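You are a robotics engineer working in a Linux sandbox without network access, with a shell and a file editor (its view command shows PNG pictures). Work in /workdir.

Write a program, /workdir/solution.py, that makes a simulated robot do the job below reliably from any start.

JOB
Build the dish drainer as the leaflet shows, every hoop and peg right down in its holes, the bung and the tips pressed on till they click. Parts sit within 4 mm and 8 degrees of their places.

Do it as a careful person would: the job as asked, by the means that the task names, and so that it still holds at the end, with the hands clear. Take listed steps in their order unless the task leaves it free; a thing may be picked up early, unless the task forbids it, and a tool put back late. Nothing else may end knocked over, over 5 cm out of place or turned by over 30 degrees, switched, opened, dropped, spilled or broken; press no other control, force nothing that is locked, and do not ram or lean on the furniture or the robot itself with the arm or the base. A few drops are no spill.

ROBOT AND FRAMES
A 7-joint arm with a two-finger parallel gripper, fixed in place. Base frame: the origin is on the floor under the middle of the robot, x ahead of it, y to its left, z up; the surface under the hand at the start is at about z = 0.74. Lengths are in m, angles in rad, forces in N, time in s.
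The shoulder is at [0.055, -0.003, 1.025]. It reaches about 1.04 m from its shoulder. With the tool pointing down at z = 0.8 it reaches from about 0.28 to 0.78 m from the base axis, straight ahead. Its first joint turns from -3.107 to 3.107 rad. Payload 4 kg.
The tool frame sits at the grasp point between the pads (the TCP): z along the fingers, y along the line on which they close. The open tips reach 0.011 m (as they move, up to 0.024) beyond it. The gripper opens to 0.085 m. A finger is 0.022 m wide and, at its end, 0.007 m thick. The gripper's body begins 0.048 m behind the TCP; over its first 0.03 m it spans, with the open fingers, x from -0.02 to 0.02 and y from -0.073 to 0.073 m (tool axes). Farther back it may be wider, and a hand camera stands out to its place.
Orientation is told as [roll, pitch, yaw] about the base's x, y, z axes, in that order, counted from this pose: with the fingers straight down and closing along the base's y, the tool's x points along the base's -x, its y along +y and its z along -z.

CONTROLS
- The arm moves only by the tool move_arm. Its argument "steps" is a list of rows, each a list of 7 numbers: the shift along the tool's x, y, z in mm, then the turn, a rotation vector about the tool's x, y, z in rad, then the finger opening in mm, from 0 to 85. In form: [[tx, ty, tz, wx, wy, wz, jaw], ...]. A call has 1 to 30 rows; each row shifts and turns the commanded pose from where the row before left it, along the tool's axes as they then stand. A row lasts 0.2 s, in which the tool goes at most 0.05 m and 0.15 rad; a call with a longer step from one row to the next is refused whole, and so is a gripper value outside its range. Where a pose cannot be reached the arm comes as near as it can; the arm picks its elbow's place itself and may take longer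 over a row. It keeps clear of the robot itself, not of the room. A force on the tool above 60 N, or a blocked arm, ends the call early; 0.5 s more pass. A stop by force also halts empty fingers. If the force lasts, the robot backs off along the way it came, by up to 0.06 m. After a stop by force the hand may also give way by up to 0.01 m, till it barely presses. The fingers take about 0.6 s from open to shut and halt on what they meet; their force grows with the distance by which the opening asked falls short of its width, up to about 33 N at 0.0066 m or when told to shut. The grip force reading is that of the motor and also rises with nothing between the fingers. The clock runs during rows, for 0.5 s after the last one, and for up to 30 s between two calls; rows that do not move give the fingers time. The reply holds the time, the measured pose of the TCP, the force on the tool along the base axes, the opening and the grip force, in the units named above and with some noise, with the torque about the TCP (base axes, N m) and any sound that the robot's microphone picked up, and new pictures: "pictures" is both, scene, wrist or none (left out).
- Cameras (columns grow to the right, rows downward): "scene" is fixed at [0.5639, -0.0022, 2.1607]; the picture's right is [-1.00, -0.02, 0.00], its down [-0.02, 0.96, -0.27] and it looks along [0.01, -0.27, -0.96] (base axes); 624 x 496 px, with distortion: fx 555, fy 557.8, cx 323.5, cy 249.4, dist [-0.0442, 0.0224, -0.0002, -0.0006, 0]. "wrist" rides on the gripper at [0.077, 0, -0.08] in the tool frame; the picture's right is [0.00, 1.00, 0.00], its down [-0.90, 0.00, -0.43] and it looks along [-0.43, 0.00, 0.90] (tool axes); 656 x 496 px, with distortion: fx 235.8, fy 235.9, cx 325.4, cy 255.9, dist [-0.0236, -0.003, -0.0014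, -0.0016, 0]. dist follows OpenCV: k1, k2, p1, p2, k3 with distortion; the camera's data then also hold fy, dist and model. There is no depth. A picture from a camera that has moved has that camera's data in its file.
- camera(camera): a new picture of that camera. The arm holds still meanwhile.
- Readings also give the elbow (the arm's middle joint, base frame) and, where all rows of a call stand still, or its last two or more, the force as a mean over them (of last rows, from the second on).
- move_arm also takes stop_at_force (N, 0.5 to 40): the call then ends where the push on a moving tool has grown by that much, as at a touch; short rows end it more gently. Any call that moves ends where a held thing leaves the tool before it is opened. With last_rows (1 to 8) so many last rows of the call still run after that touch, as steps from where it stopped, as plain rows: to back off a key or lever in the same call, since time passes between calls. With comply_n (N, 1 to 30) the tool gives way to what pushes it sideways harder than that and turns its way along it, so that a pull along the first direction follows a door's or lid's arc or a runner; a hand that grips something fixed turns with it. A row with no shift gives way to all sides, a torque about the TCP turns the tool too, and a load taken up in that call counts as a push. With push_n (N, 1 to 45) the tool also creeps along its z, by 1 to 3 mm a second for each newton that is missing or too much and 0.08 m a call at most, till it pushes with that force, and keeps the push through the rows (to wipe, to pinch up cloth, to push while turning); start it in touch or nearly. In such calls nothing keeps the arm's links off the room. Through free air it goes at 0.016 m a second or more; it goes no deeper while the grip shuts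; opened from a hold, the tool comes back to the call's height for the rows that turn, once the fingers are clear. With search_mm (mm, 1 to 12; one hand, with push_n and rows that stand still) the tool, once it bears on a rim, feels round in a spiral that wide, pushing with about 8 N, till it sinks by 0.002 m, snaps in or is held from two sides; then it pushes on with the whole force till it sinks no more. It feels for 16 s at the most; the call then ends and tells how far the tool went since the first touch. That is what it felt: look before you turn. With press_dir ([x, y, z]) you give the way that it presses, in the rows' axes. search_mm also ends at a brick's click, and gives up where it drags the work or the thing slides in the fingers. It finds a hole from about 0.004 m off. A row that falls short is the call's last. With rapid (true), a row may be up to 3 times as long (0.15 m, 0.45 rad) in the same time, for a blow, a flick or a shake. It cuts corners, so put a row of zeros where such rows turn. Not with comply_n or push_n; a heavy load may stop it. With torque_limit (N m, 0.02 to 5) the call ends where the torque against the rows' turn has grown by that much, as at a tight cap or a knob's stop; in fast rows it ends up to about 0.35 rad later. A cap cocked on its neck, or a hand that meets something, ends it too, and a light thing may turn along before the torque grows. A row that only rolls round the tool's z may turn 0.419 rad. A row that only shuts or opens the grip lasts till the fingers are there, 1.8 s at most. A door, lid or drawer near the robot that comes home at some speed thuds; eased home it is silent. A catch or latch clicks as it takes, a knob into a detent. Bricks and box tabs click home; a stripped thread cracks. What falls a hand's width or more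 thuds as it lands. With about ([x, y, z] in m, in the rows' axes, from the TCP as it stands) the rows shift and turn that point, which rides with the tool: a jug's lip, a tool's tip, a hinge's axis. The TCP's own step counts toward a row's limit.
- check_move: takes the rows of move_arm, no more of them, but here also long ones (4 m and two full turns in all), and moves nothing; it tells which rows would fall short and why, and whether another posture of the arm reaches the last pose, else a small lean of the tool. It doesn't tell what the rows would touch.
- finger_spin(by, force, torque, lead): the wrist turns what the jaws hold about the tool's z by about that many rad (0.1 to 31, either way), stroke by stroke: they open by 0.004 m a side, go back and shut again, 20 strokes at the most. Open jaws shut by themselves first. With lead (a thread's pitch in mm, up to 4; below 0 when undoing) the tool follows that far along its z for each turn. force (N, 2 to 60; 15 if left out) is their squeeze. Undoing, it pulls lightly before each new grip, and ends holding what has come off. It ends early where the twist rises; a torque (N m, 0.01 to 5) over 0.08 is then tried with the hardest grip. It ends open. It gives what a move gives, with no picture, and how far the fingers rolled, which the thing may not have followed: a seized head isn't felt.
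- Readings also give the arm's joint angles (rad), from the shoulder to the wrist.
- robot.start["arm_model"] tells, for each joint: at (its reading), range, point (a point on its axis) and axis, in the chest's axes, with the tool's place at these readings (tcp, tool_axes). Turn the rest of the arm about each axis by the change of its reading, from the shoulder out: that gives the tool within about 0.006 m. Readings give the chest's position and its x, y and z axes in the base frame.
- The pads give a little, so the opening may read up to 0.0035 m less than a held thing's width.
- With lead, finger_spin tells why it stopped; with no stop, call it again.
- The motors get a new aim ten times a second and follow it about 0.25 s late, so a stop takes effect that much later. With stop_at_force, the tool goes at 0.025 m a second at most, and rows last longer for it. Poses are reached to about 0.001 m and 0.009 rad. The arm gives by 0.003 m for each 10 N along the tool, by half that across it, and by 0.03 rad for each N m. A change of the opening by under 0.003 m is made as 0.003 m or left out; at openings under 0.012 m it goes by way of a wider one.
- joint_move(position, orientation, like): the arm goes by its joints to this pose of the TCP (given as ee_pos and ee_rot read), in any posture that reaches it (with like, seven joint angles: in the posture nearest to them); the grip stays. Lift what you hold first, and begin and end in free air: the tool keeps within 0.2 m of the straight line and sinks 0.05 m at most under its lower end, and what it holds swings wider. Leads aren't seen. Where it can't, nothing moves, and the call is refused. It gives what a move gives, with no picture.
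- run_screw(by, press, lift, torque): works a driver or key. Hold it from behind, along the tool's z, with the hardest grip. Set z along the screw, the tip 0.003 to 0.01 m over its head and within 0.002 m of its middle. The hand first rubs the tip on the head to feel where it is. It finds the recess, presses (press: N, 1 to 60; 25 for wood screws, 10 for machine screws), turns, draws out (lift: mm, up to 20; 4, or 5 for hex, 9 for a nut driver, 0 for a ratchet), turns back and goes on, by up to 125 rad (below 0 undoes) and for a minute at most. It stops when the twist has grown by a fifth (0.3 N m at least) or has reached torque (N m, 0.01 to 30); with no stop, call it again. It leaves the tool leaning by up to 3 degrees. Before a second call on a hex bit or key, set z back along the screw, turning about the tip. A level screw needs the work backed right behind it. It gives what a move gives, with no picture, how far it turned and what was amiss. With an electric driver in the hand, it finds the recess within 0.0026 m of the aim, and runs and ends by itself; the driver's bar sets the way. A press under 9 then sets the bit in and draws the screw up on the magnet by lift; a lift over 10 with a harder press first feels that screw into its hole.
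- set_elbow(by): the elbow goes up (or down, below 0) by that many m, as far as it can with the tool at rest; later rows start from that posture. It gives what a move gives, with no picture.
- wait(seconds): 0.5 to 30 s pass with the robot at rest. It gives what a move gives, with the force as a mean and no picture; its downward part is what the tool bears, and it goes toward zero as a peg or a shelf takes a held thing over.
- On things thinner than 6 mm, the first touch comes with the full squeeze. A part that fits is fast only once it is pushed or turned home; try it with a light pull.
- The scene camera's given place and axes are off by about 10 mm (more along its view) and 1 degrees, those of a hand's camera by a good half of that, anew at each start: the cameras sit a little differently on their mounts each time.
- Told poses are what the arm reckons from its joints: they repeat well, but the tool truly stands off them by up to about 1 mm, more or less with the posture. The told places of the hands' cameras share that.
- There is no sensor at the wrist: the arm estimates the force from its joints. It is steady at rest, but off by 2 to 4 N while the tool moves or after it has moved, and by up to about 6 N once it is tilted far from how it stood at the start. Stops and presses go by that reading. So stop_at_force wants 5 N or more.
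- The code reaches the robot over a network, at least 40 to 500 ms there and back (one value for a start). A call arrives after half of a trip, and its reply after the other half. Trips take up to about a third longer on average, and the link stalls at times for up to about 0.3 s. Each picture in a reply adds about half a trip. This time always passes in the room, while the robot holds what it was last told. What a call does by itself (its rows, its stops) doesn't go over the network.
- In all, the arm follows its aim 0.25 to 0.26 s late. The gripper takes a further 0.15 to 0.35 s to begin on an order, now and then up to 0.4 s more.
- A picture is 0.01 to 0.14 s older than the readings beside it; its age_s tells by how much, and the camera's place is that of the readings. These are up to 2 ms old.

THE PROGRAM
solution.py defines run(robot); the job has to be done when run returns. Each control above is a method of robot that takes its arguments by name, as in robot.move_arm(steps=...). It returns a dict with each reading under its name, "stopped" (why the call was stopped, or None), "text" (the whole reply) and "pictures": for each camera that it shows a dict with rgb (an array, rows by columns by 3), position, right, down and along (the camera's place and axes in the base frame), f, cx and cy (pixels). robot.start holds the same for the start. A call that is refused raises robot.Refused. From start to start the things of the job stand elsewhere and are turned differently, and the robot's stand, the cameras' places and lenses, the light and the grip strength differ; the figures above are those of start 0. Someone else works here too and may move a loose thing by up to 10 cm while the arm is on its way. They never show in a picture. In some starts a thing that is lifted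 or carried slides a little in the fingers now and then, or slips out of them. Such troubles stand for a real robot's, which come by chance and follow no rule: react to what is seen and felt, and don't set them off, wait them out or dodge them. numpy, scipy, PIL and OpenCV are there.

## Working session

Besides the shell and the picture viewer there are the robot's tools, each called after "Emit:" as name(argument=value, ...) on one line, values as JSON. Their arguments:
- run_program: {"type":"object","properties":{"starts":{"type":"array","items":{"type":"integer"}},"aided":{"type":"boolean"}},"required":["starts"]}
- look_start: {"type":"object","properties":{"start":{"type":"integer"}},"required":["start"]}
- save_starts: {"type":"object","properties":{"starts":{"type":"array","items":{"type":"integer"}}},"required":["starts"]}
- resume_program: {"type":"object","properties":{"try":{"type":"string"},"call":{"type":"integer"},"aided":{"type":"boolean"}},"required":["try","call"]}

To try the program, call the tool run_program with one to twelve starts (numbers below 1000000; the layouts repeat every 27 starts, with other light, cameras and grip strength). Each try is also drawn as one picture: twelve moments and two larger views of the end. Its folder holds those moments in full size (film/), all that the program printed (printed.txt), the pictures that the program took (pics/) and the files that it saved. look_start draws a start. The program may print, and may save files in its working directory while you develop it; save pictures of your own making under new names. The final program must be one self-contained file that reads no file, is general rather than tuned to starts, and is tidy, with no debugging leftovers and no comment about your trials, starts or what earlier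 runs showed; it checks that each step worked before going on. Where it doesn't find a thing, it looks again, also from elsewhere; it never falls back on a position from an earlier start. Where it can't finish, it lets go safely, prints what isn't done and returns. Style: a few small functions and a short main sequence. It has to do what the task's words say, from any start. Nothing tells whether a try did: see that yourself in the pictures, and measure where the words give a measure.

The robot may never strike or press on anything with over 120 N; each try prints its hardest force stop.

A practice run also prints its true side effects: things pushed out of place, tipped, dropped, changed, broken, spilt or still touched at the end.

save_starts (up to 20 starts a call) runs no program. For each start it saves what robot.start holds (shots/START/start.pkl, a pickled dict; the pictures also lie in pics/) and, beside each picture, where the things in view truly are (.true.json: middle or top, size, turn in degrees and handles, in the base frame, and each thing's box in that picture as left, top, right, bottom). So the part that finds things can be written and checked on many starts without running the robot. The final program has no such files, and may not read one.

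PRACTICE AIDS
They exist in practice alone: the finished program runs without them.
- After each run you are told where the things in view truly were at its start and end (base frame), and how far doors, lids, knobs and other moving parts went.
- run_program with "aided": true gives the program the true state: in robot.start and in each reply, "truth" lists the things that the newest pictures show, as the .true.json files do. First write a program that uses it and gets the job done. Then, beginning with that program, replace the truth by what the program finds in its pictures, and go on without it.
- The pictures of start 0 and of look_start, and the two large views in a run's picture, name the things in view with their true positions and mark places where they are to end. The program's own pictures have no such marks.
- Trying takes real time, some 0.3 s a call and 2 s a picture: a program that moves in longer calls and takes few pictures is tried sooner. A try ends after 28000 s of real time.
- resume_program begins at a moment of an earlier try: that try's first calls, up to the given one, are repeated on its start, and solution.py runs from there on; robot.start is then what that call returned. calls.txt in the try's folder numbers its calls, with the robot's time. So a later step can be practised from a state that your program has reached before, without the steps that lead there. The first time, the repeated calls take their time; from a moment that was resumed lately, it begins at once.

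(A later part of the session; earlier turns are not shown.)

```bash
cd /workdir; ls; ls src tmp; wc -l src/*.py; cat src/dev_cfg.txt
```

```text
pics
runs
shots
solution.py
src
src_bak_023
start0
tmp
src:
build.py
dev_base.py
dev_cfg.txt
dev_exp.py
dev_run.py
dev_survey.py
p1_geometry.py
p2_kit.py
p3_camera.py
p4_fit.py
p5_hand.py
p6_plan.py
p7_bench.py
p8_handle.py
p9_run.py

tmp:
a.png
b.png
ba.py
base.py
c.png
cal_006_start10.npy
cal_006_start15.npy
cal_006_start4.npy
cal_007_start22.npy
e1.py
e2.py
e3.py
e4.py
e5.py
e6.py
e7.py
e8.py
ed.py
ev.sh
geo.py
he10.npy
he15.npy
he4.npy
lg.sh
lib.py
m0.png
m1.png
meas.py
mont.py
o1.txt
odd.sh
ov.py
show.py
t1.py
t10.py
t11.py
t12.py
t13.py
t14.py
t15.py
t16.py
t17.py
t18.py
t19.py
t2.py
t20.py
t21.py
t22.py
t23.py
t24.py
t25.py
t26.py
t27.py
t28.py
t29.py
t3.py
t30.py
t31.py
t32.py
t33.py
t34.py
t35.py
t36.py
t37.py
t38.py
t39.py
t4.py
t40.py
t41.py
t42.py
t43.py
t44.py
t45.py
t46.py
t47.py
t5.py
t6.py
t7.py
t8.py
t9.py
w0.png
w1.png
    6 src/build.py
   71 src/dev_base.py
   10 src/dev_exp.py
   36 src/dev_run.py
   10 src/dev_survey.py
   90 src/p1_geometry.py
  149 src/p2_kit.py
  124 src/p3_camera.py
  136 src/p4_fit.py
  128 src/p5_hand.py
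  109 src/p6_plan.py
  134 src/p7_bench.py
  246 src/p8_handle.py
   22 src/p9_run.py
 1271 total
RESUME=None
```

```bash
cd /workdir; cat src/p1_geometry.py src/p2_kit.py src/p3_camera.py
```

```text
"""Builds the dish drainer. Lengths are in mm; a pose is a 4 x 4 matrix in the base frame."""
import contextlib
import copy
import itertools

import cv2
import numpy as np
from scipy.optimize import least_squares
from scipy.spatial.transform import Rotation

inv, norm, rad = np.linalg.inv, np.linalg.norm, np.radians


class Trouble(Exception):
    """A step did not work out."""


# ---------------------------------------------------------------- geometry

def pose(place=(0, 0, 0), rotvec=(0, 0, 0)):
    matrix = np.eye(4)
    matrix[:3, :3] = cv2.Rodrigues(np.array(rotvec, float))[0]
    matrix[:3, 3] = place
    return matrix


def shift(x=0, y=0, z=0):
    return pose((x, y, z))


def turn(x=0, y=0, z=0):
    """A rotation vector in degrees, as a pose."""
    return pose(rotvec=rad([x, y, z]))


def apply(matrix, points):
    return np.asarray(points, float) @ matrix[:3, :3].T + matrix[:3, 3]


def rotvec(matrix):
    return Rotation.from_matrix(matrix[:3, :3]).as_rotvec()


def lean(matrix):
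    """The angle of a pose's z axis from the upright, in degrees."""
    return np.degrees(np.arccos(np.clip(matrix[2, 2], -1, 1)))


def lying(matrix):
    return 45 < lean(matrix) < 165


def between(a, b, spacing):
    return np.linspace(a, b, int(norm(np.subtract(b, a)) / spacing) + 2)


def lathe(*profile):
    """Surface points of a convex solid of revolution, from its (radius, height) profile."""
    rings = np.vstack([between(a, b, 4) for a, b in zip(profile, profile[1:])])
    angles = np.linspace(0, 2 * np.pi, 20, endpoint=False)
    return np.array([(r * np.cos(a), r * np.sin(a), z) for r, z in rings for a in angles])


def rod(a, b, radius):
    along = np.subtract(b, a)
    slope = pose(a, (0, np.arctan2(along[0], along[2]), 0))
    return apply(slope, lathe((radius, 0), (radius, norm(along))))


def block(low, high, spacing=6):
    """Surface points of a box."""
    grid = np.stack(np.meshgrid(*[between(a, b, spacing) for a, b in zip(low, high)]), -1)
    return grid[(np.isclose(grid, low) | np.isclose(grid, high)).any(-1)]


def corners(boxes):
    """All the corners of some (low, high) boxes."""
    return boxes[:, list(itertools.product((0, 1), repeat=3)), range(3)].reshape(-1, 3)


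def box_gap(boxes, points):
    """How far the points keep outside the boxes; negative where one is inside."""
    if not len(points):
        return np.inf
    gaps = np.full((len(boxes), len(points)), -np.inf)
    for axis in range(3):
        along = points[:, axis]
        gaps = np.maximum(gaps, np.maximum(boxes[:, 0, axis, None] - along, along - boxes[:, 1, axis, None]))
    return gaps.min()


# ---------------------------------------------------------------- the kit
# The tray's frame: origin in the middle of its top, x along it to the right, y away from the robot.

TRAY_HEIGHT = 774
BOARD, TABLE = -24, -34
HOLES = np.array([(30, 72, 22), (-135, 72, 10), (-5, 72, 10)]
                 + [(-145 + 30 * i, y, 10) for y in (15, -75) for i in range(6)]
                 + [(x, y, 16) for y in (-5, -75) for x in (65, 140)], float)  # x, y, diameter
FIXTURES = np.array([
    [(-900, -265, -80), (570, 500, TABLE)], [(-400, -228, -80), (400, 124, BOARD)],
    [(-170, -105, -80), (170, 105, 0)],  # tray, then its four rims
    [(-170, -105, -80), (170, -100, 4)], [(-170, 100, -80), (170, 105, 4)],
    [(-170, -105, -80), (-165, 105, 4)], [(165, -105, -80), (170, 105, 4)],
    [(-369, 24, -80), (-211, 48, 21)], [(-388, -146, -80), (-196, -32, 17)],  # hoop racks
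    [(203, -69, -80), (381, -39, 16)], [(333, 13, -80), (359, 79, 4)],  # peg and divider racks
    [(115, -175, -80), (145, -145, -8)],  # bung holder
    [(660, -600, -80), (900, 500, 900)],  # wall
], float)
LEAFLET = shift(0, 115, TABLE) @ turn(x=-30), np.array([[(-330, 0, 0), (270, 1, 300)]])  # its frame and box
TOOL_DOWN = turn(y=180)
CAMERA_PLACE = (77, 0, -80)  # in the tool's frame


def finger_reach(opening):
    """How far the fingertips stand beyond the TCP."""
    return 11 + 0.93 * (np.sqrt(57.2 ** 2 - (opening / 2 - 4.9) ** 2) - 43.1)


def hand_boxes(opening):
    """The hand as boxes in the tool's frame: the fingers tightly, the rest with a margin."""
    half, tip = opening / 2, finger_reach(opening)
    finger = [(11, half, half + 7.5, tip - 38, tip), (11, half, half + 14.5, tip - 45, tip - 7),
              (20, half, half + 35, tip - 62, tip - 39), (20, half / 2, min(half + 50, 77), tip - 82, tip - 62)]
    boxes = [[(-x, y0, z0), (x, y1, z1)] for x, y0, y1, z0, z1 in finger]
    boxes += [[(-x, -y1, z0), (x, -y0, z1)] for x, y0, y1, z0, z1 in finger]
    boxes += [[(-22, -30, -90), (22, 30, -46)], [(-22, -75, -95), (22, 75, -56)], [(-40, -42, -110), (40, 42, -62)],
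              [(-66, -26, -126), (-30, 26, -76)], [(-50, -50, -340), (50, 50, -98)],
              [(40, -20, -128), (109, 20, -66)], [(40, -50, -175), (90, 50, -120)]]
    return np.array(boxes, float)


class Grip:
    """A way to hold a part at `point`, which then lies `side` off the pads' middle and `depth` in from the tips."""

    def __init__(self, point, width, attitude, side, depth):
        self.width, self.spot = width, (side, 0, finger_reach(width) - depth)
        self.tool = shift(*point) @ attitude @ TOOL_DOWN @ inv(shift(*self.spot))  # in the part's frame
        self.cost = max(0, 8 - min(depth, 11 - abs(side))) / 2 + abs(side) / 20


def grips(point, width, pitches, spots, rolls=(0,), spin=0):
    return [Grip(point, width, turn(z=spin) @ turn(x=roll) @ turn(y=pitch), *spot)
            for pitch, roll, spot in itertools.product(pitches, rolls, spots)]


class Kind:
    """A kind of part: convex pieces in a frame with the origin at its foot and z up as it is fitted.

    It slides `entry` into its seat, the last `snap` of that with a click, and looks alike at all its `spins`.
    Standing in holes, it may lean by `play` degrees about its x and y.
    """

    def __init__(self, name, pieces, paint, holds, entry, rests=(), spins=(0, 180), snap=0, play=None):
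        self.name, self.pieces, self.paint = name, pieces, paint
        self.entry, self.snap, self.play = entry, snap, play
        self.spins = [turn(z=spin) for spin in spins]
        self.points = np.vstack(pieces)
        self.boxes = np.array([(piece.min(0), piece.max(0)) for piece in pieces])
        self.middle = np.array([0, 0, self.points[:, 2].max() / 2])
        self.grips = [g for g in holds if box_gap(hand_boxes(g.width + 3), apply(inv(g.tool), self.points)) > 0.9]
        self.pushers = grips(2 * self.middle, 0, range(-20, 21, 5), [(0, 0)])
        self.rests = [self.resting(rest) for rest in rests]

    def resting(self, attitude):
        """The pose with this attitude on the plane z = 0, with the middle over the origin."""
        centred = attitude @ shift(*-self.middle)
        return shift(z=-apply(centred, self.points)[:, 2].min()) @ centred

    def headings(self, rest, step):
        """The turns about the upright that make a difference to a resting pose."""
        return range(0, 1 if len(self.spins) > 2 and not lying(rest) else 360, step)


def hoop(name, span, height):
    bend = [(span - 20 + 20 * np.cos(a), 0, height - 23 + 20 * np.sin(a)) for a in rad([0, 30, 60, 90])]
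    side = [(span, 0, 0)] + bend
    path = side + [(-x, y, z) for x, y, z in side[::-1]]
    holds = grips((0, 0, height - 3), 6, range(-30, 31, 15), DEEP, rolls=range(-40, 41, 10))
    return Kind(name, [rod(a, b, 3) for a, b in zip(path, path[1:])], None, holds, entry=17, play=(1.5, 0.3))


def teal(red, green, blue):
    return np.clip((green - red) / (green + 0.08) / 0.2 - 0.5, 0, 1)


def dark(red, green, blue):
    dim = np.clip((0.42 - green + 3 * np.maximum(blue - red, 0)) / 0.12, 0, 1)
    return dim * np.clip((blue + 0.03) / (red + 0.03) / 0.15 - 4.6, 0, 1) * (1 - teal(red, green, blue))


TEAL, DARK = (teal, (-1, 1, 0)), (dark, (-1, -0.2, 0.2))  # a test of the colour; how it changes at an edge
ROUND, SLANTS = range(0, 360, 15), list(range(-30, 31, 10))
STEEP, ACROSS, INVERTED = ([sign * pitch for pitch in pitches for sign in (1, -1)]
                           for pitches in ((35, 45, 55), (75, 90, 105), (125, 135, 145, 165, 180)))
DEEP = [(0, 12)]
SHALLOW = [(side * (11 - depth), depth) for depth in (3, 4, 5, 7) for side in (-1, 0, 1)] + [(0, 10)]

TALL_HOOP, PLATE_HOOP = hoop('tall hoop', 65, 144), hoop('plate hoop', 45, 99)
PEG = Kind('peg', [lathe((5, 0), (6, 1), (6, 108)), lathe((4, 108), (4, 119), (3, 120))], None,
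           grips((0, 0, 98), 12, SLANTS, DEEP), entry=17, spins=ROUND, play=(1, 1))
DIVIDER = Kind('divider', [block((-1.5, -23, 0), (1.5, 23, 88)), block((-4, -14, 88), (4, 14, 106))], TEAL,
               grips((0, 0, 99), 8, range(-40, 41, 5), [(0, 10), (0, 7), (0, 4)], spin=90), entry=86,
               play=(0.3, 3))
CUP = Kind('cup', [np.vstack([lathe((3, 0), (3, 90))[::2] + (x, y, 0) for x in (-34, 34) for y in (-23, 23)]
                             + [block((-34, -26, 0), (34, 26, 90), 9), block((-37, -23, 0), (37, 23, 90), 9)])], DARK,
           grips((0, 0, 76), 54, SLANTS + STEEP, DEEP) + grips((0, 0, 76), 76, SLANTS + STEEP, DEEP, spin=90),
           entry=17, rests=[turn()])
BUNG = Kind('bung', [lathe((8, 0), (8.9, 1), (8.9, 16)), lathe((13.6, 16), (14, 17.5), (13.6, 19.2)),
                     lathe((6, 19), (6, 28)), lathe((6, 27), (7.9, 31), (7.9, 37), (6, 39.3))], DARK,
            grips((0, 0, 33), 16, SLANTS + STEEP + ACROSS, SHALLOW) + grips((0, 0, 6), 18, ACROSS, SHALLOW)
            + grips((0, 0, 18), 28, ACROSS, [(0, 7)]) + grips((0, 0, 19.5), 39, [0], [(0, 6)], rolls=(90, -90)),
            entry=18, snap=6, rests=[turn(), turn(y=90), turn(y=72), turn(y=108)], spins=ROUND)
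TIP = Kind('tip', [lathe((8.8, 0), (8.8, 13), (8.2, 16), (6.5, 18.5), (4, 20.2), (1, 20.8))], TEAL,
           grips((0, 0, 8), 18, SLANTS + STEEP + ACROSS + INVERTED, SHALLOW),
           entry=10, snap=5, rests=[turn(), turn(y=90), turn(y=135), turn(y=180)], spins=ROUND)


class Part:
    """One part. It belongs at `seat` on the part `base`, or else on the tray, and is packed at `rack`."""

    def __init__(self, kind, seat, rack=None, base=None):
        self.kind, self.seat, self.rack, self.base = kind, seat, rack, base
        self.pose, self.done, self.set_downs = None, False, []

    def points(self):
        return apply(self.pose, self.kind.points)


def leaflet_steps():
    """The parts in the leaflet's order; among equals, so that none is carried over another."""
    cup = Part(CUP, shift(115, 62, -17))
    hoops = [Part(PLATE_HOOP, shift(5 - 30 * i, -30, -17) @ turn(z=90), shift(-212 - 32 * i, -90, -20) @ turn(z=90))
             for i in range(6)]
    pegs = [Part(PEG, shift(x, y, -17), shift(223 + 46 * i, -54, -20))
            for i, (x, y) in enumerate([(65, -5), (65, -75), (140, -5), (140, -75)])]
    return [Part(BUNG, shift(30, 72, -18)), cup, Part(DIVIDER, shift(z=4), shift(345, 46, -20), cup),
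            Part(TALL_HOOP, shift(-70, 72, -17), shift(-290, 35, -20)), *hoops, *pegs,
            *[Part(TIP, shift(z=110), base=peg) for peg in pegs]]

# ---------------------------------------------------------------- pictures

class View:
    """A picture with its camera; `mount` corrects the camera's told pose and `white` its colours."""

    def __init__(self, picture, tool=None, opening=85, mount=np.eye(4), white=180):
        self.rgb = (picture['rgb'] / white).astype(np.float32)
        self.told = shift(*np.multiply(picture['position'], 1000) if tool is None else apply(tool, CAMERA_PLACE))
        self.told[:3, :3] = np.transpose([picture['right'], picture['down'], picture['along']])
        self.focal = np.array([picture['f'], picture.get('fy', picture['f'])])
        self.centre = np.array([picture['cx'], picture['cy']])
        self.dist = np.array(picture.get('dist', np.zeros(5)), float)
        self.tool, self.opening = tool, opening
        self.mount(mount)

    def mount(self, correction):
        self.pose = self.told @ correction
        self.inverse = inv(self.pose)

    def seen_from(self, tool):
        """The same camera with the hand at another pose."""
        other = copy.copy(self)
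        other.told, other.tool = tool @ inv(self.tool) @ self.pose, tool
        other.mount(np.eye(4))
        return other

    def project(self, points):
        local = apply(self.inverse, points)
        depth = np.maximum(local[..., 2], 1)
        x, y = np.clip(local[..., 0] / depth, -2, 2), np.clip(local[..., 1] / depth, -2, 2)
        k1, k2, p1, p2, k3 = self.dist
        r = x * x + y * y
        bulge = 1 + np.polyval([k3, k2, k1, 0], np.minimum(r, 3.5))
        bent = (x * bulge + 2 * p1 * x * y + p2 * (r + 2 * x * x), y * bulge + p1 * (r + 2 * y * y) + 2 * p2 * x * y)
        return np.stack(bent, -1) * self.focal + self.centre

    def on_level(self, pixels, height):
        """Where the rays through the pixels meet a level plane."""
        unit = ((np.asarray(pixels, float) - self.centre) / self.focal).reshape(-1, 1, 2)
        flat = cv2.undistortPoints(unit, np.eye(3), self.dist).reshape(-1, 2)
        rays = np.c_[flat, np.ones(len(flat))] @ self.pose[:3, :3].T
        return self.pose[:3, 3] + rays * (height - self.pose[2, 3]) / np.minimum(rays[:, 2:], -1e-3)


def sample(image, pixels):
    pixels = np.asarray(pixels, np.float32)
    return cv2.remap(image, pixels[..., 0], pixels[..., 1], cv2.INTER_LINEAR)


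def hole_points(tray):
    return apply(tray, HOLES * (1, 1, 0))


def spot_tray(view):
    """The tray's rough pose from the pattern of its holes, or None."""
    grey = cv2.GaussianBlur(view.rgb.mean(2), (0, 0), 0.7)
    ground = cv2.morphologyEx(grey, cv2.MORPH_CLOSE, np.ones((13, 13), np.uint8))
    _, _, stats, centres = cv2.connectedComponentsWithStats((grey < 0.82 * ground).astype(np.uint8))
    small = (stats[:, 4] >= 3) & (stats[:, 2:4].max(1) < 22) & (stats[:, 4] > 0.45 * stats[:, 2] * stats[:, 3])
    if small.sum() < 12:
        return None
    spots = view.on_level(centres[small], TRAY_HEIGHT)[:, :2] @ (1, 1j)
    model = HOLES[:, :2] @ (1, 1j)
    best = (11, None)
    for a, b in ((3, 8), (9, 14), (4, 13), (7, 18), (10, 17), (1, 16)):
        lengths = np.abs(spots[:, None] - spots) / abs(model[b] - model[a])
        for i, j in np.argwhere(np.abs(lengths - 1) < 0.05):
            placed = spots[i] + (model - model[a]) * (spots[j] - spots[i]) / (model[b] - model[a])
            hits = (np.abs(placed[:, None] - spots).min(1) < 3.5).sum()
            if hits > best[0]:
                best = (hits, placed)
    if best[1] is None:
        return None
    spin = np.angle(np.vdot(model - model.mean(), best[1] - best[1].mean()))
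    origin = best[1].mean() - model.mean() * np.exp(1j * spin)
    return pose((origin.real, origin.imag, TRAY_HEIGHT), (0, 0, spin))


def hole_centre(view, guess, diameter):
    """The middle of an empty hole near `guess`, or None where it is not in plain view."""
    grid = np.stack([*np.meshgrid(*[np.linspace(-1.2, 1.2, 61)] * 2), np.zeros((61, 61))], -1)
    radius, basis = norm(grid, axis=-1), grid + (0, 0, 1)
    for limit in (1.0, 0.85, 0.7, 0.7):
        patch = sample(view.rgb, view.project(guess + grid * diameter)).mean(2) + 0.01
        ring = (radius > limit) & (radius < limit + 0.2)
        shade = patch / np.maximum(basis @ np.linalg.lstsq(basis[ring], patch[ring], rcond=None)[0], 0.01)
        weight = np.clip((0.96 - shade) / 0.1, 0, 1) * (radius < limit)
        if weight.sum() < 150:
            return None
        guess = guess + diameter * np.tensordot(weight, grid, 2) / weight.sum()
    size = 2 * np.sqrt(weight.sum() / np.pi) * 0.04
    return guess if shade[ring].std() < 0.04 and 0.85 < size < 1.15 else None


def seen_holes(view, tray):
    """The numbers and the measured places of the holes in view."""
    found = [(i, hole_centre(view, point, HOLES[i, 2])) for i, point in enumerate(hole_points(tray))]
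    found = [(i, point) for i, point in found if point is not None]
    return [i for i, _ in found], np.array([point for _, point in found]).reshape(-1, 3)


def adjust(views, tray):
    """The camera's mount and the tray's pose that fit the holes seen from several sides, or None."""
    def unpack(x):
        """The unknowns: the mount, the tray and, for each view, how far the arm stood off its reading."""
        mount = pose(x[:3], x[3:6] / 200)
        for view, error in zip(views, x[10:].reshape(-1, 3)):
            view.mount(mount @ shift(*error))
        return mount, tray @ pose(x[6:9], (0, 0, x[9] / 200))

    def errors(x):
        holes = hole_points(unpack(x)[1])
        misses = [view.project(holes[numbers]) - pixels for view, numbers, pixels in sightings]
        return np.r_[np.concatenate(misses).ravel(), x[:10] / 40, x[8] / 2, x[10:] / 2]

    x = np.zeros(10 + 3 * len(views))
    for _ in range(4):
        found = [(view, *seen_holes(view, unpack(x)[1])) for view in views]
        sightings = [(view, numbers, view.project(points)) for view, numbers, points in found]
        x = least_squares(errors, x, loss='soft_l1', f_scale=0.5).x
    if sum(len(numbers) >= 6 for _, numbers, _ in sightings) < 4 or np.median(np.abs(errors(x))) > 0.6:
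        return None
    return unpack(x)
```

```bash
cd /workdir; cat src/p4_fit.py src/p5_hand.py
```

```text
# ---------------------------------------------------------------- finding parts in pictures

def hidden(view, points, solids):
    """Which points lie outside the picture or behind the hand or a solid; a solid is (frame, boxes)."""
    pixels = view.project(points)
    unseen = ((pixels < 4) | (pixels > np.array(view.rgb.shape[1::-1]) - 5)).any(1)
    for frame, boxes in solids + [(view.tool, hand_boxes(view.opening)[:11])]:
        eye, ends = apply(inv(frame), view.pose[:3, 3]), apply(inv(frame), points)
        rays = ends - eye + 1e-9
        low, high = (boxes[:, 0, None] - eye) / rays, (boxes[:, 1, None] - eye) / rays
        enter, leave = np.minimum(low, high).max(-1), np.maximum(low, high).min(-1)
        unseen |= ((enter < leave) & (leave > 0) & (enter < 1 - 2 / norm(rays, axis=1))).any(0)
    return unseen


def outline(view, kind, placed, solids):
    """Visible points on a part's outline (in its own frame) and their outward normals in the picture."""
    points, normals, hulls = [], [], []
    for piece in kind.pieces:
        pixels = view.project(apply(placed, piece))
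        ring = cv2.convexHull(pixels.astype(np.float32), returnPoints=False)[:, 0]
        ring = np.r_[ring, ring[0]]
        sides = np.diff(pixels[ring], axis=0)
        lengths = norm(sides, axis=1) + 1e-9
        run, outward = np.r_[0, np.cumsum(lengths)], sides[:, ::-1] * (1, -1) / lengths[:, None]
        marks = np.arange(0.01, run[-1], max(2, run[-1] / 120))
        points.append(np.transpose([np.interp(marks, run, axis) for axis in piece[ring].T]))
        normals.append(outward[np.searchsorted(run, marks) - 1])
        hulls.append((outward, (outward * pixels[ring[:-1]]).sum(1)))
    points, normals = np.vstack(points), np.vstack(normals)
    beyond = view.project(apply(placed, points)) + normals
    covered = np.any([(beyond @ outward.T < offsets).all(1) for outward, offsets in hulls], axis=0)
    keep = ~covered & ~hidden(view, apply(placed, points), solids)
    return points[keep], normals[keep]


def nearest_edges(view, pixels, normals, paint, reach):
    """For each pixel, how far out along its normal the part's edge lies, and how clear it is (0 to 1)."""
    steps = np.arange(-reach - 2.5, reach + 2.51, 0.5)
    colours = sample(view.rgb, pixels[:, None] + steps[:, None] * normals[:, None])
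    change = (colours[:, 3:-6] - colours[:, 6:-3]) / (colours.mean((1, 2))[:, None, None] + 0.1)
    if paint:
        painted = paint[0](*colours.transpose(2, 0, 1))
        contrast = np.maximum(change @ paint[1], 0) * np.clip(2 * (painted[:, :-9] - painted[:, 9:]), 0, 1)
    else:
        contrast = norm(change, axis=-1) / 1.7
    steps = steps[:-9] + 2.25
    peak = (contrast * np.exp(-0.5 * (steps / reach) ** 2))[:, 1:-1].argmax(1) + 1
    before, top, after = (contrast[np.arange(len(peak)), peak + k] for k in (-1, 0, 1))
    nudge = np.clip(0.5 * (after - before) / np.maximum(2 * top - before - after, 1e-6), -1, 1)
    return steps[peak] + nudge * 0.5, np.clip(top / 0.08 - 0.3, 0, 1)


def fit(kind, prior, pivot, spread, views, solids, reaches=(6, 4, 2.5, 2), carried=False):
    """Fits a part's outline to the edges in the views. Returns its pose and the share of the outline found.

    The part may leave `prior` by about `spread` (three mm, three degrees) along the axes of `pivot`.
    If it is `carried`, these poses are in the tool's frame. A seventh unknown is how far blur swells the outline.
    """
    def placed(x, view=None):
        own = pivot @ pose(x[:3], rad(x[3:6])) @ inv(pivot) @ prior
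        return view.tool @ own if carried and view else own

    x, spread, support = np.zeros(7), np.array([*spread, 0.4]), 0
    for reach in reaches:
        normal, pull, found, total = np.diag(1 / spread ** 2), -x / spread ** 2, 0, 0
        for view in views:
            points, normals = outline(view, kind, placed(x, view), solids)
            if len(points) < 6:
                continue
            pixels = view.project(apply(placed(x, view), points))
            offsets, clear = nearest_edges(view, pixels + x[6] * normals, normals, kind.paint, reach)
            moved = [view.project(apply(placed(x + 0.1 * axis, view), points)) for axis in np.eye(6, 7)]
            slopes = np.vstack([((np.array(moved) - pixels) * normals).sum(-1) / 0.1, np.ones(len(points))])
            weights = clear / (1 + (3 * offsets / reach) ** 2) * min(1, 25 / len(points)) / 0.4 ** 2
            normal, pull = normal + slopes * weights @ slopes.T, pull + slopes * weights @ offsets
            found, total = found + (clear * np.exp(-0.5 * (offsets / 0.8) ** 2)).sum(), total + len(points)
        x, support = x + np.linalg.solve(normal, pull), found / max(total, 25)
    return placed(x), support


def ground(tray, points):
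    """The height of the table, the board or the tray under the points."""
    flat = apply(inv(tray), points)[..., None, :2]
    over = ((flat > FIXTURES[:3, 0, :2]) & (flat < FIXTURES[:3, 1, :2])).all(-1)
    return tray[2, 3] + np.where(over, FIXTURES[:3, 1, 2], TABLE).max(-1)


def fit_resting(kind, prior, views, solids, reaches=(6, 4, 2.5, 2), freedom=8):
    """Fits a part that rests on something: it may shift and spin, and rock a little."""
    pivot = pose(apply(prior, kind.middle), (0, 0, np.arctan2(-prior[0, 1], prior[1, 1])))
    rock = lean(prior) / 20 if lying(prior) else 1
    return fit(kind, prior, pivot, (freedom, freedom, 1.5, 1, rock, 2 * freedom), views, solids, reaches)


def mouth_seen(placed, views):
    """1 if a tip's dark hole shows where this pose has it, -1 if it does not, 0 if no view faces it."""
    rings = apply(placed, [lathe((radius, 0), (radius, 0)) for radius in (2, 7)])
    votes = []
    for view in views:
        ray = placed[:3, 3] - view.pose[:3, 3]
        if ray @ placed[:3, 2] > 0.5 * norm(ray):
            hole, rim = np.median(sample(view.rgb, view.project(rings))[..., 1], axis=1)
            votes.append(np.clip((0.85 - hole / (rim + 0.01)) / 0.12, -1, 1))
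    return np.mean(votes or [0])


def identify(kind, point, views, tray, solids):
    """How a part lies near `point`: the best of all its resting poses, and the share of its outline found."""
    def merit(guess):
        lowest = apply(guess[0], kind.points)[:, 2].min()
        return guess[1] - abs(lowest - floor) / 25 + (0.2 * mouth_seen(guess[0], views) if kind is TIP else 0)

    floor, guesses, reach = ground(tray, point), [], max(12, kind.middle[2] / 2)
    for rest in kind.rests:
        for spin in kind.headings(rest, 30):
            guess = shift(*point[:2], floor) @ turn(z=spin) @ rest
            guesses.append(fit_resting(kind, guess, views, solids, np.geomspace(reach, 3, int(reach / 3)), 15))
    guesses.sort(key=merit, reverse=True)
    return max((fit_resting(kind, guess, views, solids, (3, 2, 2, 2)) for guess, _ in guesses[:5]), key=merit)


def likely_places(kind, views, tray, solids):
    """Where the views agree on a patch of the part's colour and size, the likeliest first."""
    grid = apply(tray, np.stack(np.meshgrid(np.arange(-500, 580, 4), np.arange(-248, 260, 4), 0), -1)[:, :, 0])
    grid[..., 2] = ground(tray, grid) + kind.middle[2]
    painted = np.array([kind.paint[0](*sample(view.rgb, view.project(grid)).transpose(2, 0, 1)) for view in views])
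    likely = (painted > 0.3).sum(0) >= min(2, len(views))
    shown = np.array([~hidden(view, grid[likely], solids) for view in views])
    score = np.zeros(likely.shape, np.float32)
    score[likely] = (painted[:, likely] * shown).sum(0) / (shown.sum(0) + 0.3)
    radius = np.ptp(kind.points, axis=0).min() / 2 / 4
    score = cv2.GaussianBlur(score ** 2, (0, 0), 0.7 * radius)
    peaks = np.argwhere((score > 0.12) & (score == cv2.dilate(score, np.ones((int(3 * radius),) * 2))))
    return [grid[tuple(peak)] for peak in sorted(peaks, key=lambda peak: -score[tuple(peak)])]

# ---------------------------------------------------------------- the arm

SHOULDER = np.array([55, -3, 1025])
UPPER_ARM, FOREARM, WRIST = 421, 314, 310
NEAREST, FARTHEST = 285, 716


def wrist_offset(tool):
    return tool[:3, 3] - WRIST * tool[:3, 2] - SHOULDER


def wrist_joints(tool, roll=2.6):
    """The last two joint angles with the elbow up, or None out of comfortable reach."""
    offset = wrist_offset(tool)
    distance, out = norm(offset), norm(offset[:2])
    if not NEAREST <= distance <= FARTHEST or out < 150:
        return None
    dip = np.arccos((distance ** 2 + FOREARM ** 2 - UPPER_ARM ** 2) / (2 * distance * FOREARM))
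    slope = np.arctan2(offset[2], out) - dip
    forearm, under = np.array([(*offset[:2] / out * np.cos(angle), np.sin(angle))
                               for angle in (slope, slope - np.pi / 2)]) @ tool[:3, :3]
    bend, twist = np.arccos(np.clip(forearm[2], -1, 1)), np.arctan2(-forearm[1], forearm[0])
    return (bend, twist) if 0.25 < bend < 1.95 and abs(twist) < roll and under[2] > -0.3 * np.sin(bend) else None


def within_reach(tool):
    """The pose, moved level towards or away from the shoulder as far as the arm needs."""
    offset = wrist_offset(tool)
    low, high = np.sqrt(np.maximum(np.array([NEAREST + 2, FARTHEST - 2]) ** 2 - offset[2] ** 2, 160 ** 2))
    out = norm(offset[:2])
    return shift(*offset[:2] * (np.clip(out, low, high) / out - 1)) @ tool


def heading_and_tilt(tool):
    """Splits an attitude into a turn about the upright and a tilt (a level rotation vector)."""
    axis = np.cross((0, 0, -1), tool[:3, 2])
    tilt = axis / max(norm(axis), 1e-9) * rad(lean(tool @ TOOL_DOWN))
    return rotvec(pose(rotvec=-tilt) @ tool @ TOOL_DOWN)[2], tilt


def glide(start, goal, step=30, long_way=False):
    """Poses in a straight line from start to goal, each within one row of the last."""
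    (h0, t0), (h1, t1) = heading_and_tilt(start), heading_and_tilt(goal)
    spin = (h1 - h0 + np.pi) % (2 * np.pi) - np.pi
    spin -= long_way * np.sign(spin) * 2 * np.pi
    line = goal[:3, 3] - start[:3, 3]
    count = int(max(norm(line) / step, (abs(spin) + norm(t1 - t0)) / 0.13)) + 1
    return [pose(start[:3, 3] + s * line, t0 + s * (t1 - t0)) @ pose(rotvec=(0, 0, h0 + s * spin)) @ TOOL_DOWN
            for s in np.arange(1, count + 1) / count]


class Hand:
    """The arm and gripper. `aim` follows the commanded pose, `pose` is the measured one."""

    def __init__(self, robot):
        self.robot, self.jaw, self.mount, self.white, self.heard = robot, 85, np.eye(4), 180, ''
        self.read(robot.start)
        self.aim, self.view = self.pose, View(robot.start['pictures']['wrist'], self.pose)

    def read(self, reply):
        self.reply, self.width = reply, reply['gripper_width'] * 1000
        self.heard += reply.get('heard', '')
        attitude = Rotation.from_euler('xyz', reply['ee_rot']).as_rotvec()
        self.pose = pose(np.multiply(reply['ee_pos'], 1000), attitude) @ TOOL_DOWN

    def call(self, control, **arguments):
        try:
            self.read(getattr(self.robot, control)(**arguments))
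        except self.robot.Refused as refusal:
            raise Trouble(refusal) from None

    def follow(self, poses, jaws=None, **options):
        """Goes through the poses; returns why the arm stopped early, or None."""
        jaws = jaws or [self.jaw] * len(poses)
        self.jaw = jaws[-1]
        for first in range(0, len(poses), 30):
            chain = [self.aim] + poses[first:first + 30]
            steps = [inv(a) @ b for a, b in zip(chain, chain[1:])]
            rows = [[*map(float, step[:3, 3]), *map(float, rotvec(step)), float(jaw)]
                    for step, jaw in zip(steps, jaws[first:])]
            self.call('move_arm', steps=rows, **options)
            self.track(chain[-1])
            if self.reply['stopped']:
                return self.reply['stopped']
        return None

    def track(self, asked):
        """Estimates the commanded pose, round which the arm hunts a little."""
        miss = inv(asked) @ self.pose
        gain = 1 if norm(miss[:3, 3]) > 1.3 else 0.2
        self.aim = asked @ pose(miss[:3, 3] * gain, rotvec(miss) * gain)

    def move(self, goal, step=30, **options):
        return self.follow(glide(self.aim, goal, step), **options)

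    def press(self, force, inward=0, **options):
        """Pushes down with that force, then eases off; returns the pose at full force.

        A slant `inward` makes up for the arm's outward give.
        """
        out = (self.pose[:3, 3] - SHOULDER) * (1, 1, 0)
        down = (-(inward * out / norm(out) + (0, 0, 1)) @ self.aim[:3, :3]).tolist()
        self.follow([self.aim] * 10, push_n=force, press_dir=down, **options)
        deepest = self.pose
        self.follow([self.aim] * 7, push_n=3, press_dir=down)
        return deepest

    def open_to(self, opening):
        self.jaw = min(opening, 85)
        self.follow([self.aim])

    def look(self):
        self.call('wait', seconds=0.5)
        picture = self.robot.camera(camera='wrist')['pictures']['wrist']
        self.view = View(picture, self.pose, self.width, self.mount, self.white)
        return self.view

    def unwind(self):
        """Rolls the last joint to the middle of its range."""
        roll = self.reply['joint angles'][6]
        self.follow([self.aim @ pose(rotvec=(0, 0, angle)) for angle in between(0, roll, 0.13)])

    def raise_elbow(self):
        if abs(self.reply['joint angles'][2]) > 0.6:
            self.call('set_elbow', by=0.15)
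            self.track(self.aim)
```

```bash
cd /workdir; cat src/p6_plan.py src/p7_bench.py
```

```text
# ---------------------------------------------------------------- planning

def top_edges(low, high):
    ring = [(low[0], low[1]), (high[0], low[1]), (high[0], high[1]), (low[0], high[1]), (low[0], low[1])]
    return np.vstack([between((*a, high[2]), (*b, high[2]), 4) for a, b in zip(ring, ring[1:])])


EDGES = np.vstack([top_edges(*box) for box in FIXTURES[2:-1]] + [apply(LEAFLET[0], block(*LEAFLET[1][0], 14))])
STAND_OFF, MARGIN, UNFIT = 32, 12, -999


class Room:
    """Everything that the hand and the part `moved` have to keep clear of."""

    def __init__(self, tray, parts, moved=None):
        self.to_tray = inv(tray)
        others = [part.points() for part in parts if part is not moved and part.pose is not None]
        points = np.vstack([apply(tray, EDGES)] + others)
        points = points[np.unique(np.round(points / 2), axis=0, return_index=True)[1]]
        self.points = np.vstack([points.T, np.ones(len(points))])
        self.solids = FIXTURES.copy()
        if any(part.kind is CUP and part.pose is None for part in parts):
            self.solids[0, 1, 2] = BOARD + CUP.points[:, 2].max()

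    def gap(self, frame, boxes):
        """The clearance of boxes given in `frame`."""
        least = min(box_gap(self.solids, apply(self.to_tray @ frame, corners(boxes))), 15)
        if least < 0:
            return least
        local = inv(frame)[:3] @ self.points
        near = ((local > boxes[:, 0].min(0)[:, None] - 15) & (local < boxes[:, 1].max(0)[:, None] + 15)).all(0)
        return min(least, box_gap(boxes, local[:, near].T))

    def access(self, tool, opening, lift):
        """The hand's clearance at a pose, backing off from it and lifting from it."""
        way = [tool @ shift(z=1), tool @ shift(z=-12), tool @ shift(z=-STAND_OFF), shift(z=lift) @ tool]
        if any(wrist_joints(step) is None for step in way):
            return UNFIT
        boxes, least = hand_boxes(opening), 15
        for step in way:
            least = min(least, self.gap(step, boxes))
            if least < 0:
                break
        return least

    def route(self, start, goal, openings, held=None):
        """The lowest clear way: the poses up, and those across and down.

        The jaws change from the first opening to the second on top. `held` is a part's kind and its pose in the tool.
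        """
        first, second = map(hand_boxes, openings)
        both = np.vstack([first, second])

        def gap(tools, boxes):
            for tool in tools:
                yield min(self.gap(tool, boxes), self.gap(tool @ held[1], held[0].boxes) if held else 15)

        def clear(tools, boxes, end=None):
            need = min([MARGIN, *gap([end] if end is not None else [], boxes)]) - 1
            return all(found >= need for found in gap(tools, boxes))

        for height, long_way in itertools.product(np.arange(min(start[2, 3], goal[2, 3]), 1120, 15), (False, True)):
            up, over = (within_reach(shift(z=max(0, height - end[2, 3])) @ end) for end in (start, goal))
            across = [up] + [within_reach(step) for step in glide(up, over, long_way=long_way)] + [over]
            if (all(wrist_joints(step, 2.8) for step in across) and clear(across, both)
                    and clear(glide(start, up, 12), first, start) and clear(glide(over, goal, 12), second, goal)):
                return glide(start, up), across + [over] * 3 * (abs(openings[0] - openings[1]) > 3) + glide(over, goal)
        raise Trouble('there is no clear way')


def strain(tool):
    """How awkward a pose is for the arm."""
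    stretch = max(0, norm(wrist_offset(tool)) - 685)
    return (180 - lean(tool)) / 25 + abs(wrist_joints(tool)[1]) / 3 + stretch / 25


class Station:
    """A place where a part rests. `onward` scores the way from there to its seat."""

    def __init__(self, room, kind, placed):
        self.room, self.kind, self.onward, self.rated = room, kind, 0, {}
        self.likes = [placed @ spin for spin in kind.spins]

    def rate(self, grip):
        """How well a grip suits: (score, the part's pose, the opening round it)."""
        if grip not in self.rated:
            tools = [(like, like @ grip.tool) for like in self.likes]
            ways = [(strain(tool), like, tool) for like, tool in tools
                    if tool[2, 2] < -0.53 and not (lying(like) and abs(tool[2, 1]) > 0.33) and wrist_joints(tool)]
            best = (UNFIT, None, None)
            for (effort, like, tool), slack in itertools.product(sorted(ways, key=lambda way: way[0]), (14, 8)):
                opening = min(grip.width + slack, 85)
                if best[0] < 3 + slack / 10 - effort:
                    gap = self.room.access(tool, opening, max(45, self.kind.entry + 12))
                    score = min(gap, 1 + gap / 2, 3) + slack / 10 - effort
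                    best = (score, like, opening) if gap > 0.3 and score > best[0] else best
            self.rated[grip] = best
        return self.rated[grip]

    def best_carry(self, goals):
        """The best way from here to one of the goals: (score, grip, goal)."""
        best = (UNFIT / 2, None, None)
        for grip in self.kind.grips:
            goal = max(goals, key=lambda goal: goal.rate(grip)[0] + goal.onward)
            score = goal.rate(grip)[0] + goal.onward - grip.cost
            if score + 4.4 > best[0] and score + self.rate(grip)[0] > best[0]:
                best = (score + self.rate(grip)[0], grip, goal)
        return best


# ---------------------------------------------------------------- looking round

SURVEYS = [[(300, -130), (30, -160), (270, 50), (470, -110)], [(-250, -160), (-300, 40), (0, 20), (470, 100)]]


class Bench:
    """The hand, the tray and the parts as they were last seen."""

    def __init__(self, robot):
        self.hand, self.tray, self.slide, self.parts = Hand(robot), None, np.eye(4), leaflet_steps()

    def room(self, moved=None):
        return Room(self.tray, self.parts, moved)

    def solids(self, sought=None):
        """What can hide the part `sought`."""
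        return ([(self.tray, FIXTURES[2:]), (self.tray @ LEAFLET[0], LEAFLET[1])]
                + [(part.pose, part.kind.boxes) for part in self.parts if part is not sought and part.pose is not None])

    def travel(self, goal, part=None, held=None, opening=None):
        """Takes the hand, and the part that it holds at the pose `held`, to the goal by a clear way."""
        hand = self.hand
        hand.raise_elbow()
        width, jaw = (hand.width, hand.jaw) if opening is None else (opening, opening)
        rise, rest = self.room(part).route(hand.aim, goal, (hand.width, width), part and (part.kind, held))
        stopped = hand.follow(rise + rest, [hand.jaw] * len(rise) + [jaw] * len(rest))
        if stopped or norm(hand.pose[:3, 3] - goal[:3, 3]) > 5:
            raise Trouble(stopped or 'the arm fell short')

    def viewpoints(self, points, count, distances, sought=None, pitches=(-20, 0, 20)):
        """Clear poses of the hand that show the points from well separated sides."""
        room, solids, camera = self.room(), self.solids(sought), copy.copy(self.hand.view)
        camera.opening = 85
        eye, target, options, chosen = inv(camera.tool) @ camera.pose, points.mean(0), [], []
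        for heading, pitch, distance in itertools.product(range(0, 360, 30), pitches, distances):
            attitude = turn(z=heading) @ TOOL_DOWN @ turn(y=pitch)
            tool = within_reach(shift(*target - apply(attitude @ eye, (0, 0, distance))) @ attitude)
            if wrist_joints(tool) and room.gap(tool, hand_boxes(85)) > MARGIN:
                shown = 1 - hidden(camera.seen_from(tool), points, solids).mean()
                ray = target - apply(tool, eye[:3, 3])
                options.append((3 * shown - norm(ray) / 250 - strain(tool) / 4, ray / norm(ray), tool))
        if not options:
            raise Trouble('there is no place to look from')
        for _ in range(count):
            chosen.append(max(options, key=lambda option: option[0] + min(
                [1.5 * norm(option[1] - other[1]) for other in chosen], default=0)))
        tools = sorted((tool for _, _, tool in chosen), key=lambda tool: wrist_joints(tool)[1])
        return tools if self.hand.reply['joint angles'][6] < 0 else tools[::-1]

    def look_from(self, tools):
        """Pictures from those of the poses that the hand gets to."""
        views = []
        for tool in tools:
            with contextlib.suppress(Trouble):
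                self.travel(tool, opening=85)
                views.append(self.hand.look())
        return views or [self.hand.look()]

    def look_closely(self, part):
        size = 2 * part.kind.middle[2]
        return self.look_from(self.viewpoints(part.points()[::7], 3, (115 + size, 150 + size, 200 + size), part))

    def glimpses(self):
        """The first pictures, then more from a sweep high over the table."""
        hand = self.hand
        yield hand.view
        yield View(hand.robot.start['pictures']['scene'])
        for azimuth in (-45, -70, -20, 10, 40):
            hand.move(turn(z=azimuth) @ shift(460, 0, 1040) @ turn(z=180) @ TOOL_DOWN)
            yield hand.look()

    def find_tray(self):
        """Measures the tray's pose, and on it the camera's mount and its white."""
        self.hand.unwind()
        for view in self.glimpses():
            self.tray = spot_tray(view)
            if self.tray is None:
                continue
            self.place_racked()
            views = self.look_from(self.viewpoints(hole_points(self.tray), 7, (210, 260), pitches=(-25, -5, 15)))
            found = adjust(views, next((tray for tray in map(spot_tray, views) if tray is not None), self.tray))
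            if found:
                self.hand.mount, self.tray = found
                plain = apply(self.tray, block((-150, -60, 0), (40, 0, 0), 10))[None]
                self.hand.white *= np.median([sample(view.rgb, view.project(plain))[0] for view in views], (0, 1))
                self.place_racked()
                return
        raise Trouble('the tray is not to be seen')

    def place_racked(self):
        for part in self.parts:
            if part.rack is not None:
                part.pose = self.tray @ part.rack

    def survey(self):
        """Finds out roughly where the loose parts are."""
        loose = [part for part in self.parts if part.rack is None and not part.done]
        views = []
        for targets in SURVEYS:
            for x, y in targets:
                patch = apply(self.tray, block((x - 70, y - 60, 0), (x + 70, y + 60, 0), 20))
                views += self.look_from(self.viewpoints(patch, 1, (280,), pitches=(-20, -10)))
            for part in loose:
                part.pose = None
            for part in sorted(loose, key=lambda part: -part.kind.middle[2]):
                self.spot(part, views, 0.25)
            if all(part.pose is not None for part in loose):
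                return

    def spot(self, part, views, least, near=None):
        """Takes the likeliest match in the views for the part's pose, if `least` of its outline is found."""
        solids = self.solids(part)
        taken = [other.pose[:3, 3] for other in self.parts
                 if other is not part and other.kind is part.kind and other.pose is not None]
        places = [place for place in likely_places(part.kind, views, self.tray, solids)
                  if all(norm((place - other)[:2]) > 17 for other in taken)]
        if near is not None:
            places.sort(key=lambda place: norm(place - near))
        for place in places[:3]:
            placed, support = identify(part.kind, place, views, self.tray, solids)
            if support > least:
                part.pose = placed
                return True
        return False

    def locate(self, part):
        """Measures a loose part's pose from close by, searching anew if it is not where it was."""
        for _ in range(3):
            if part.pose is not None and self.spot(part, self.look_closely(part), 0.45, apply(part.pose, part.kind.middle)):
                return
            self.survey()
        raise Trouble('it is not to be seen')
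```

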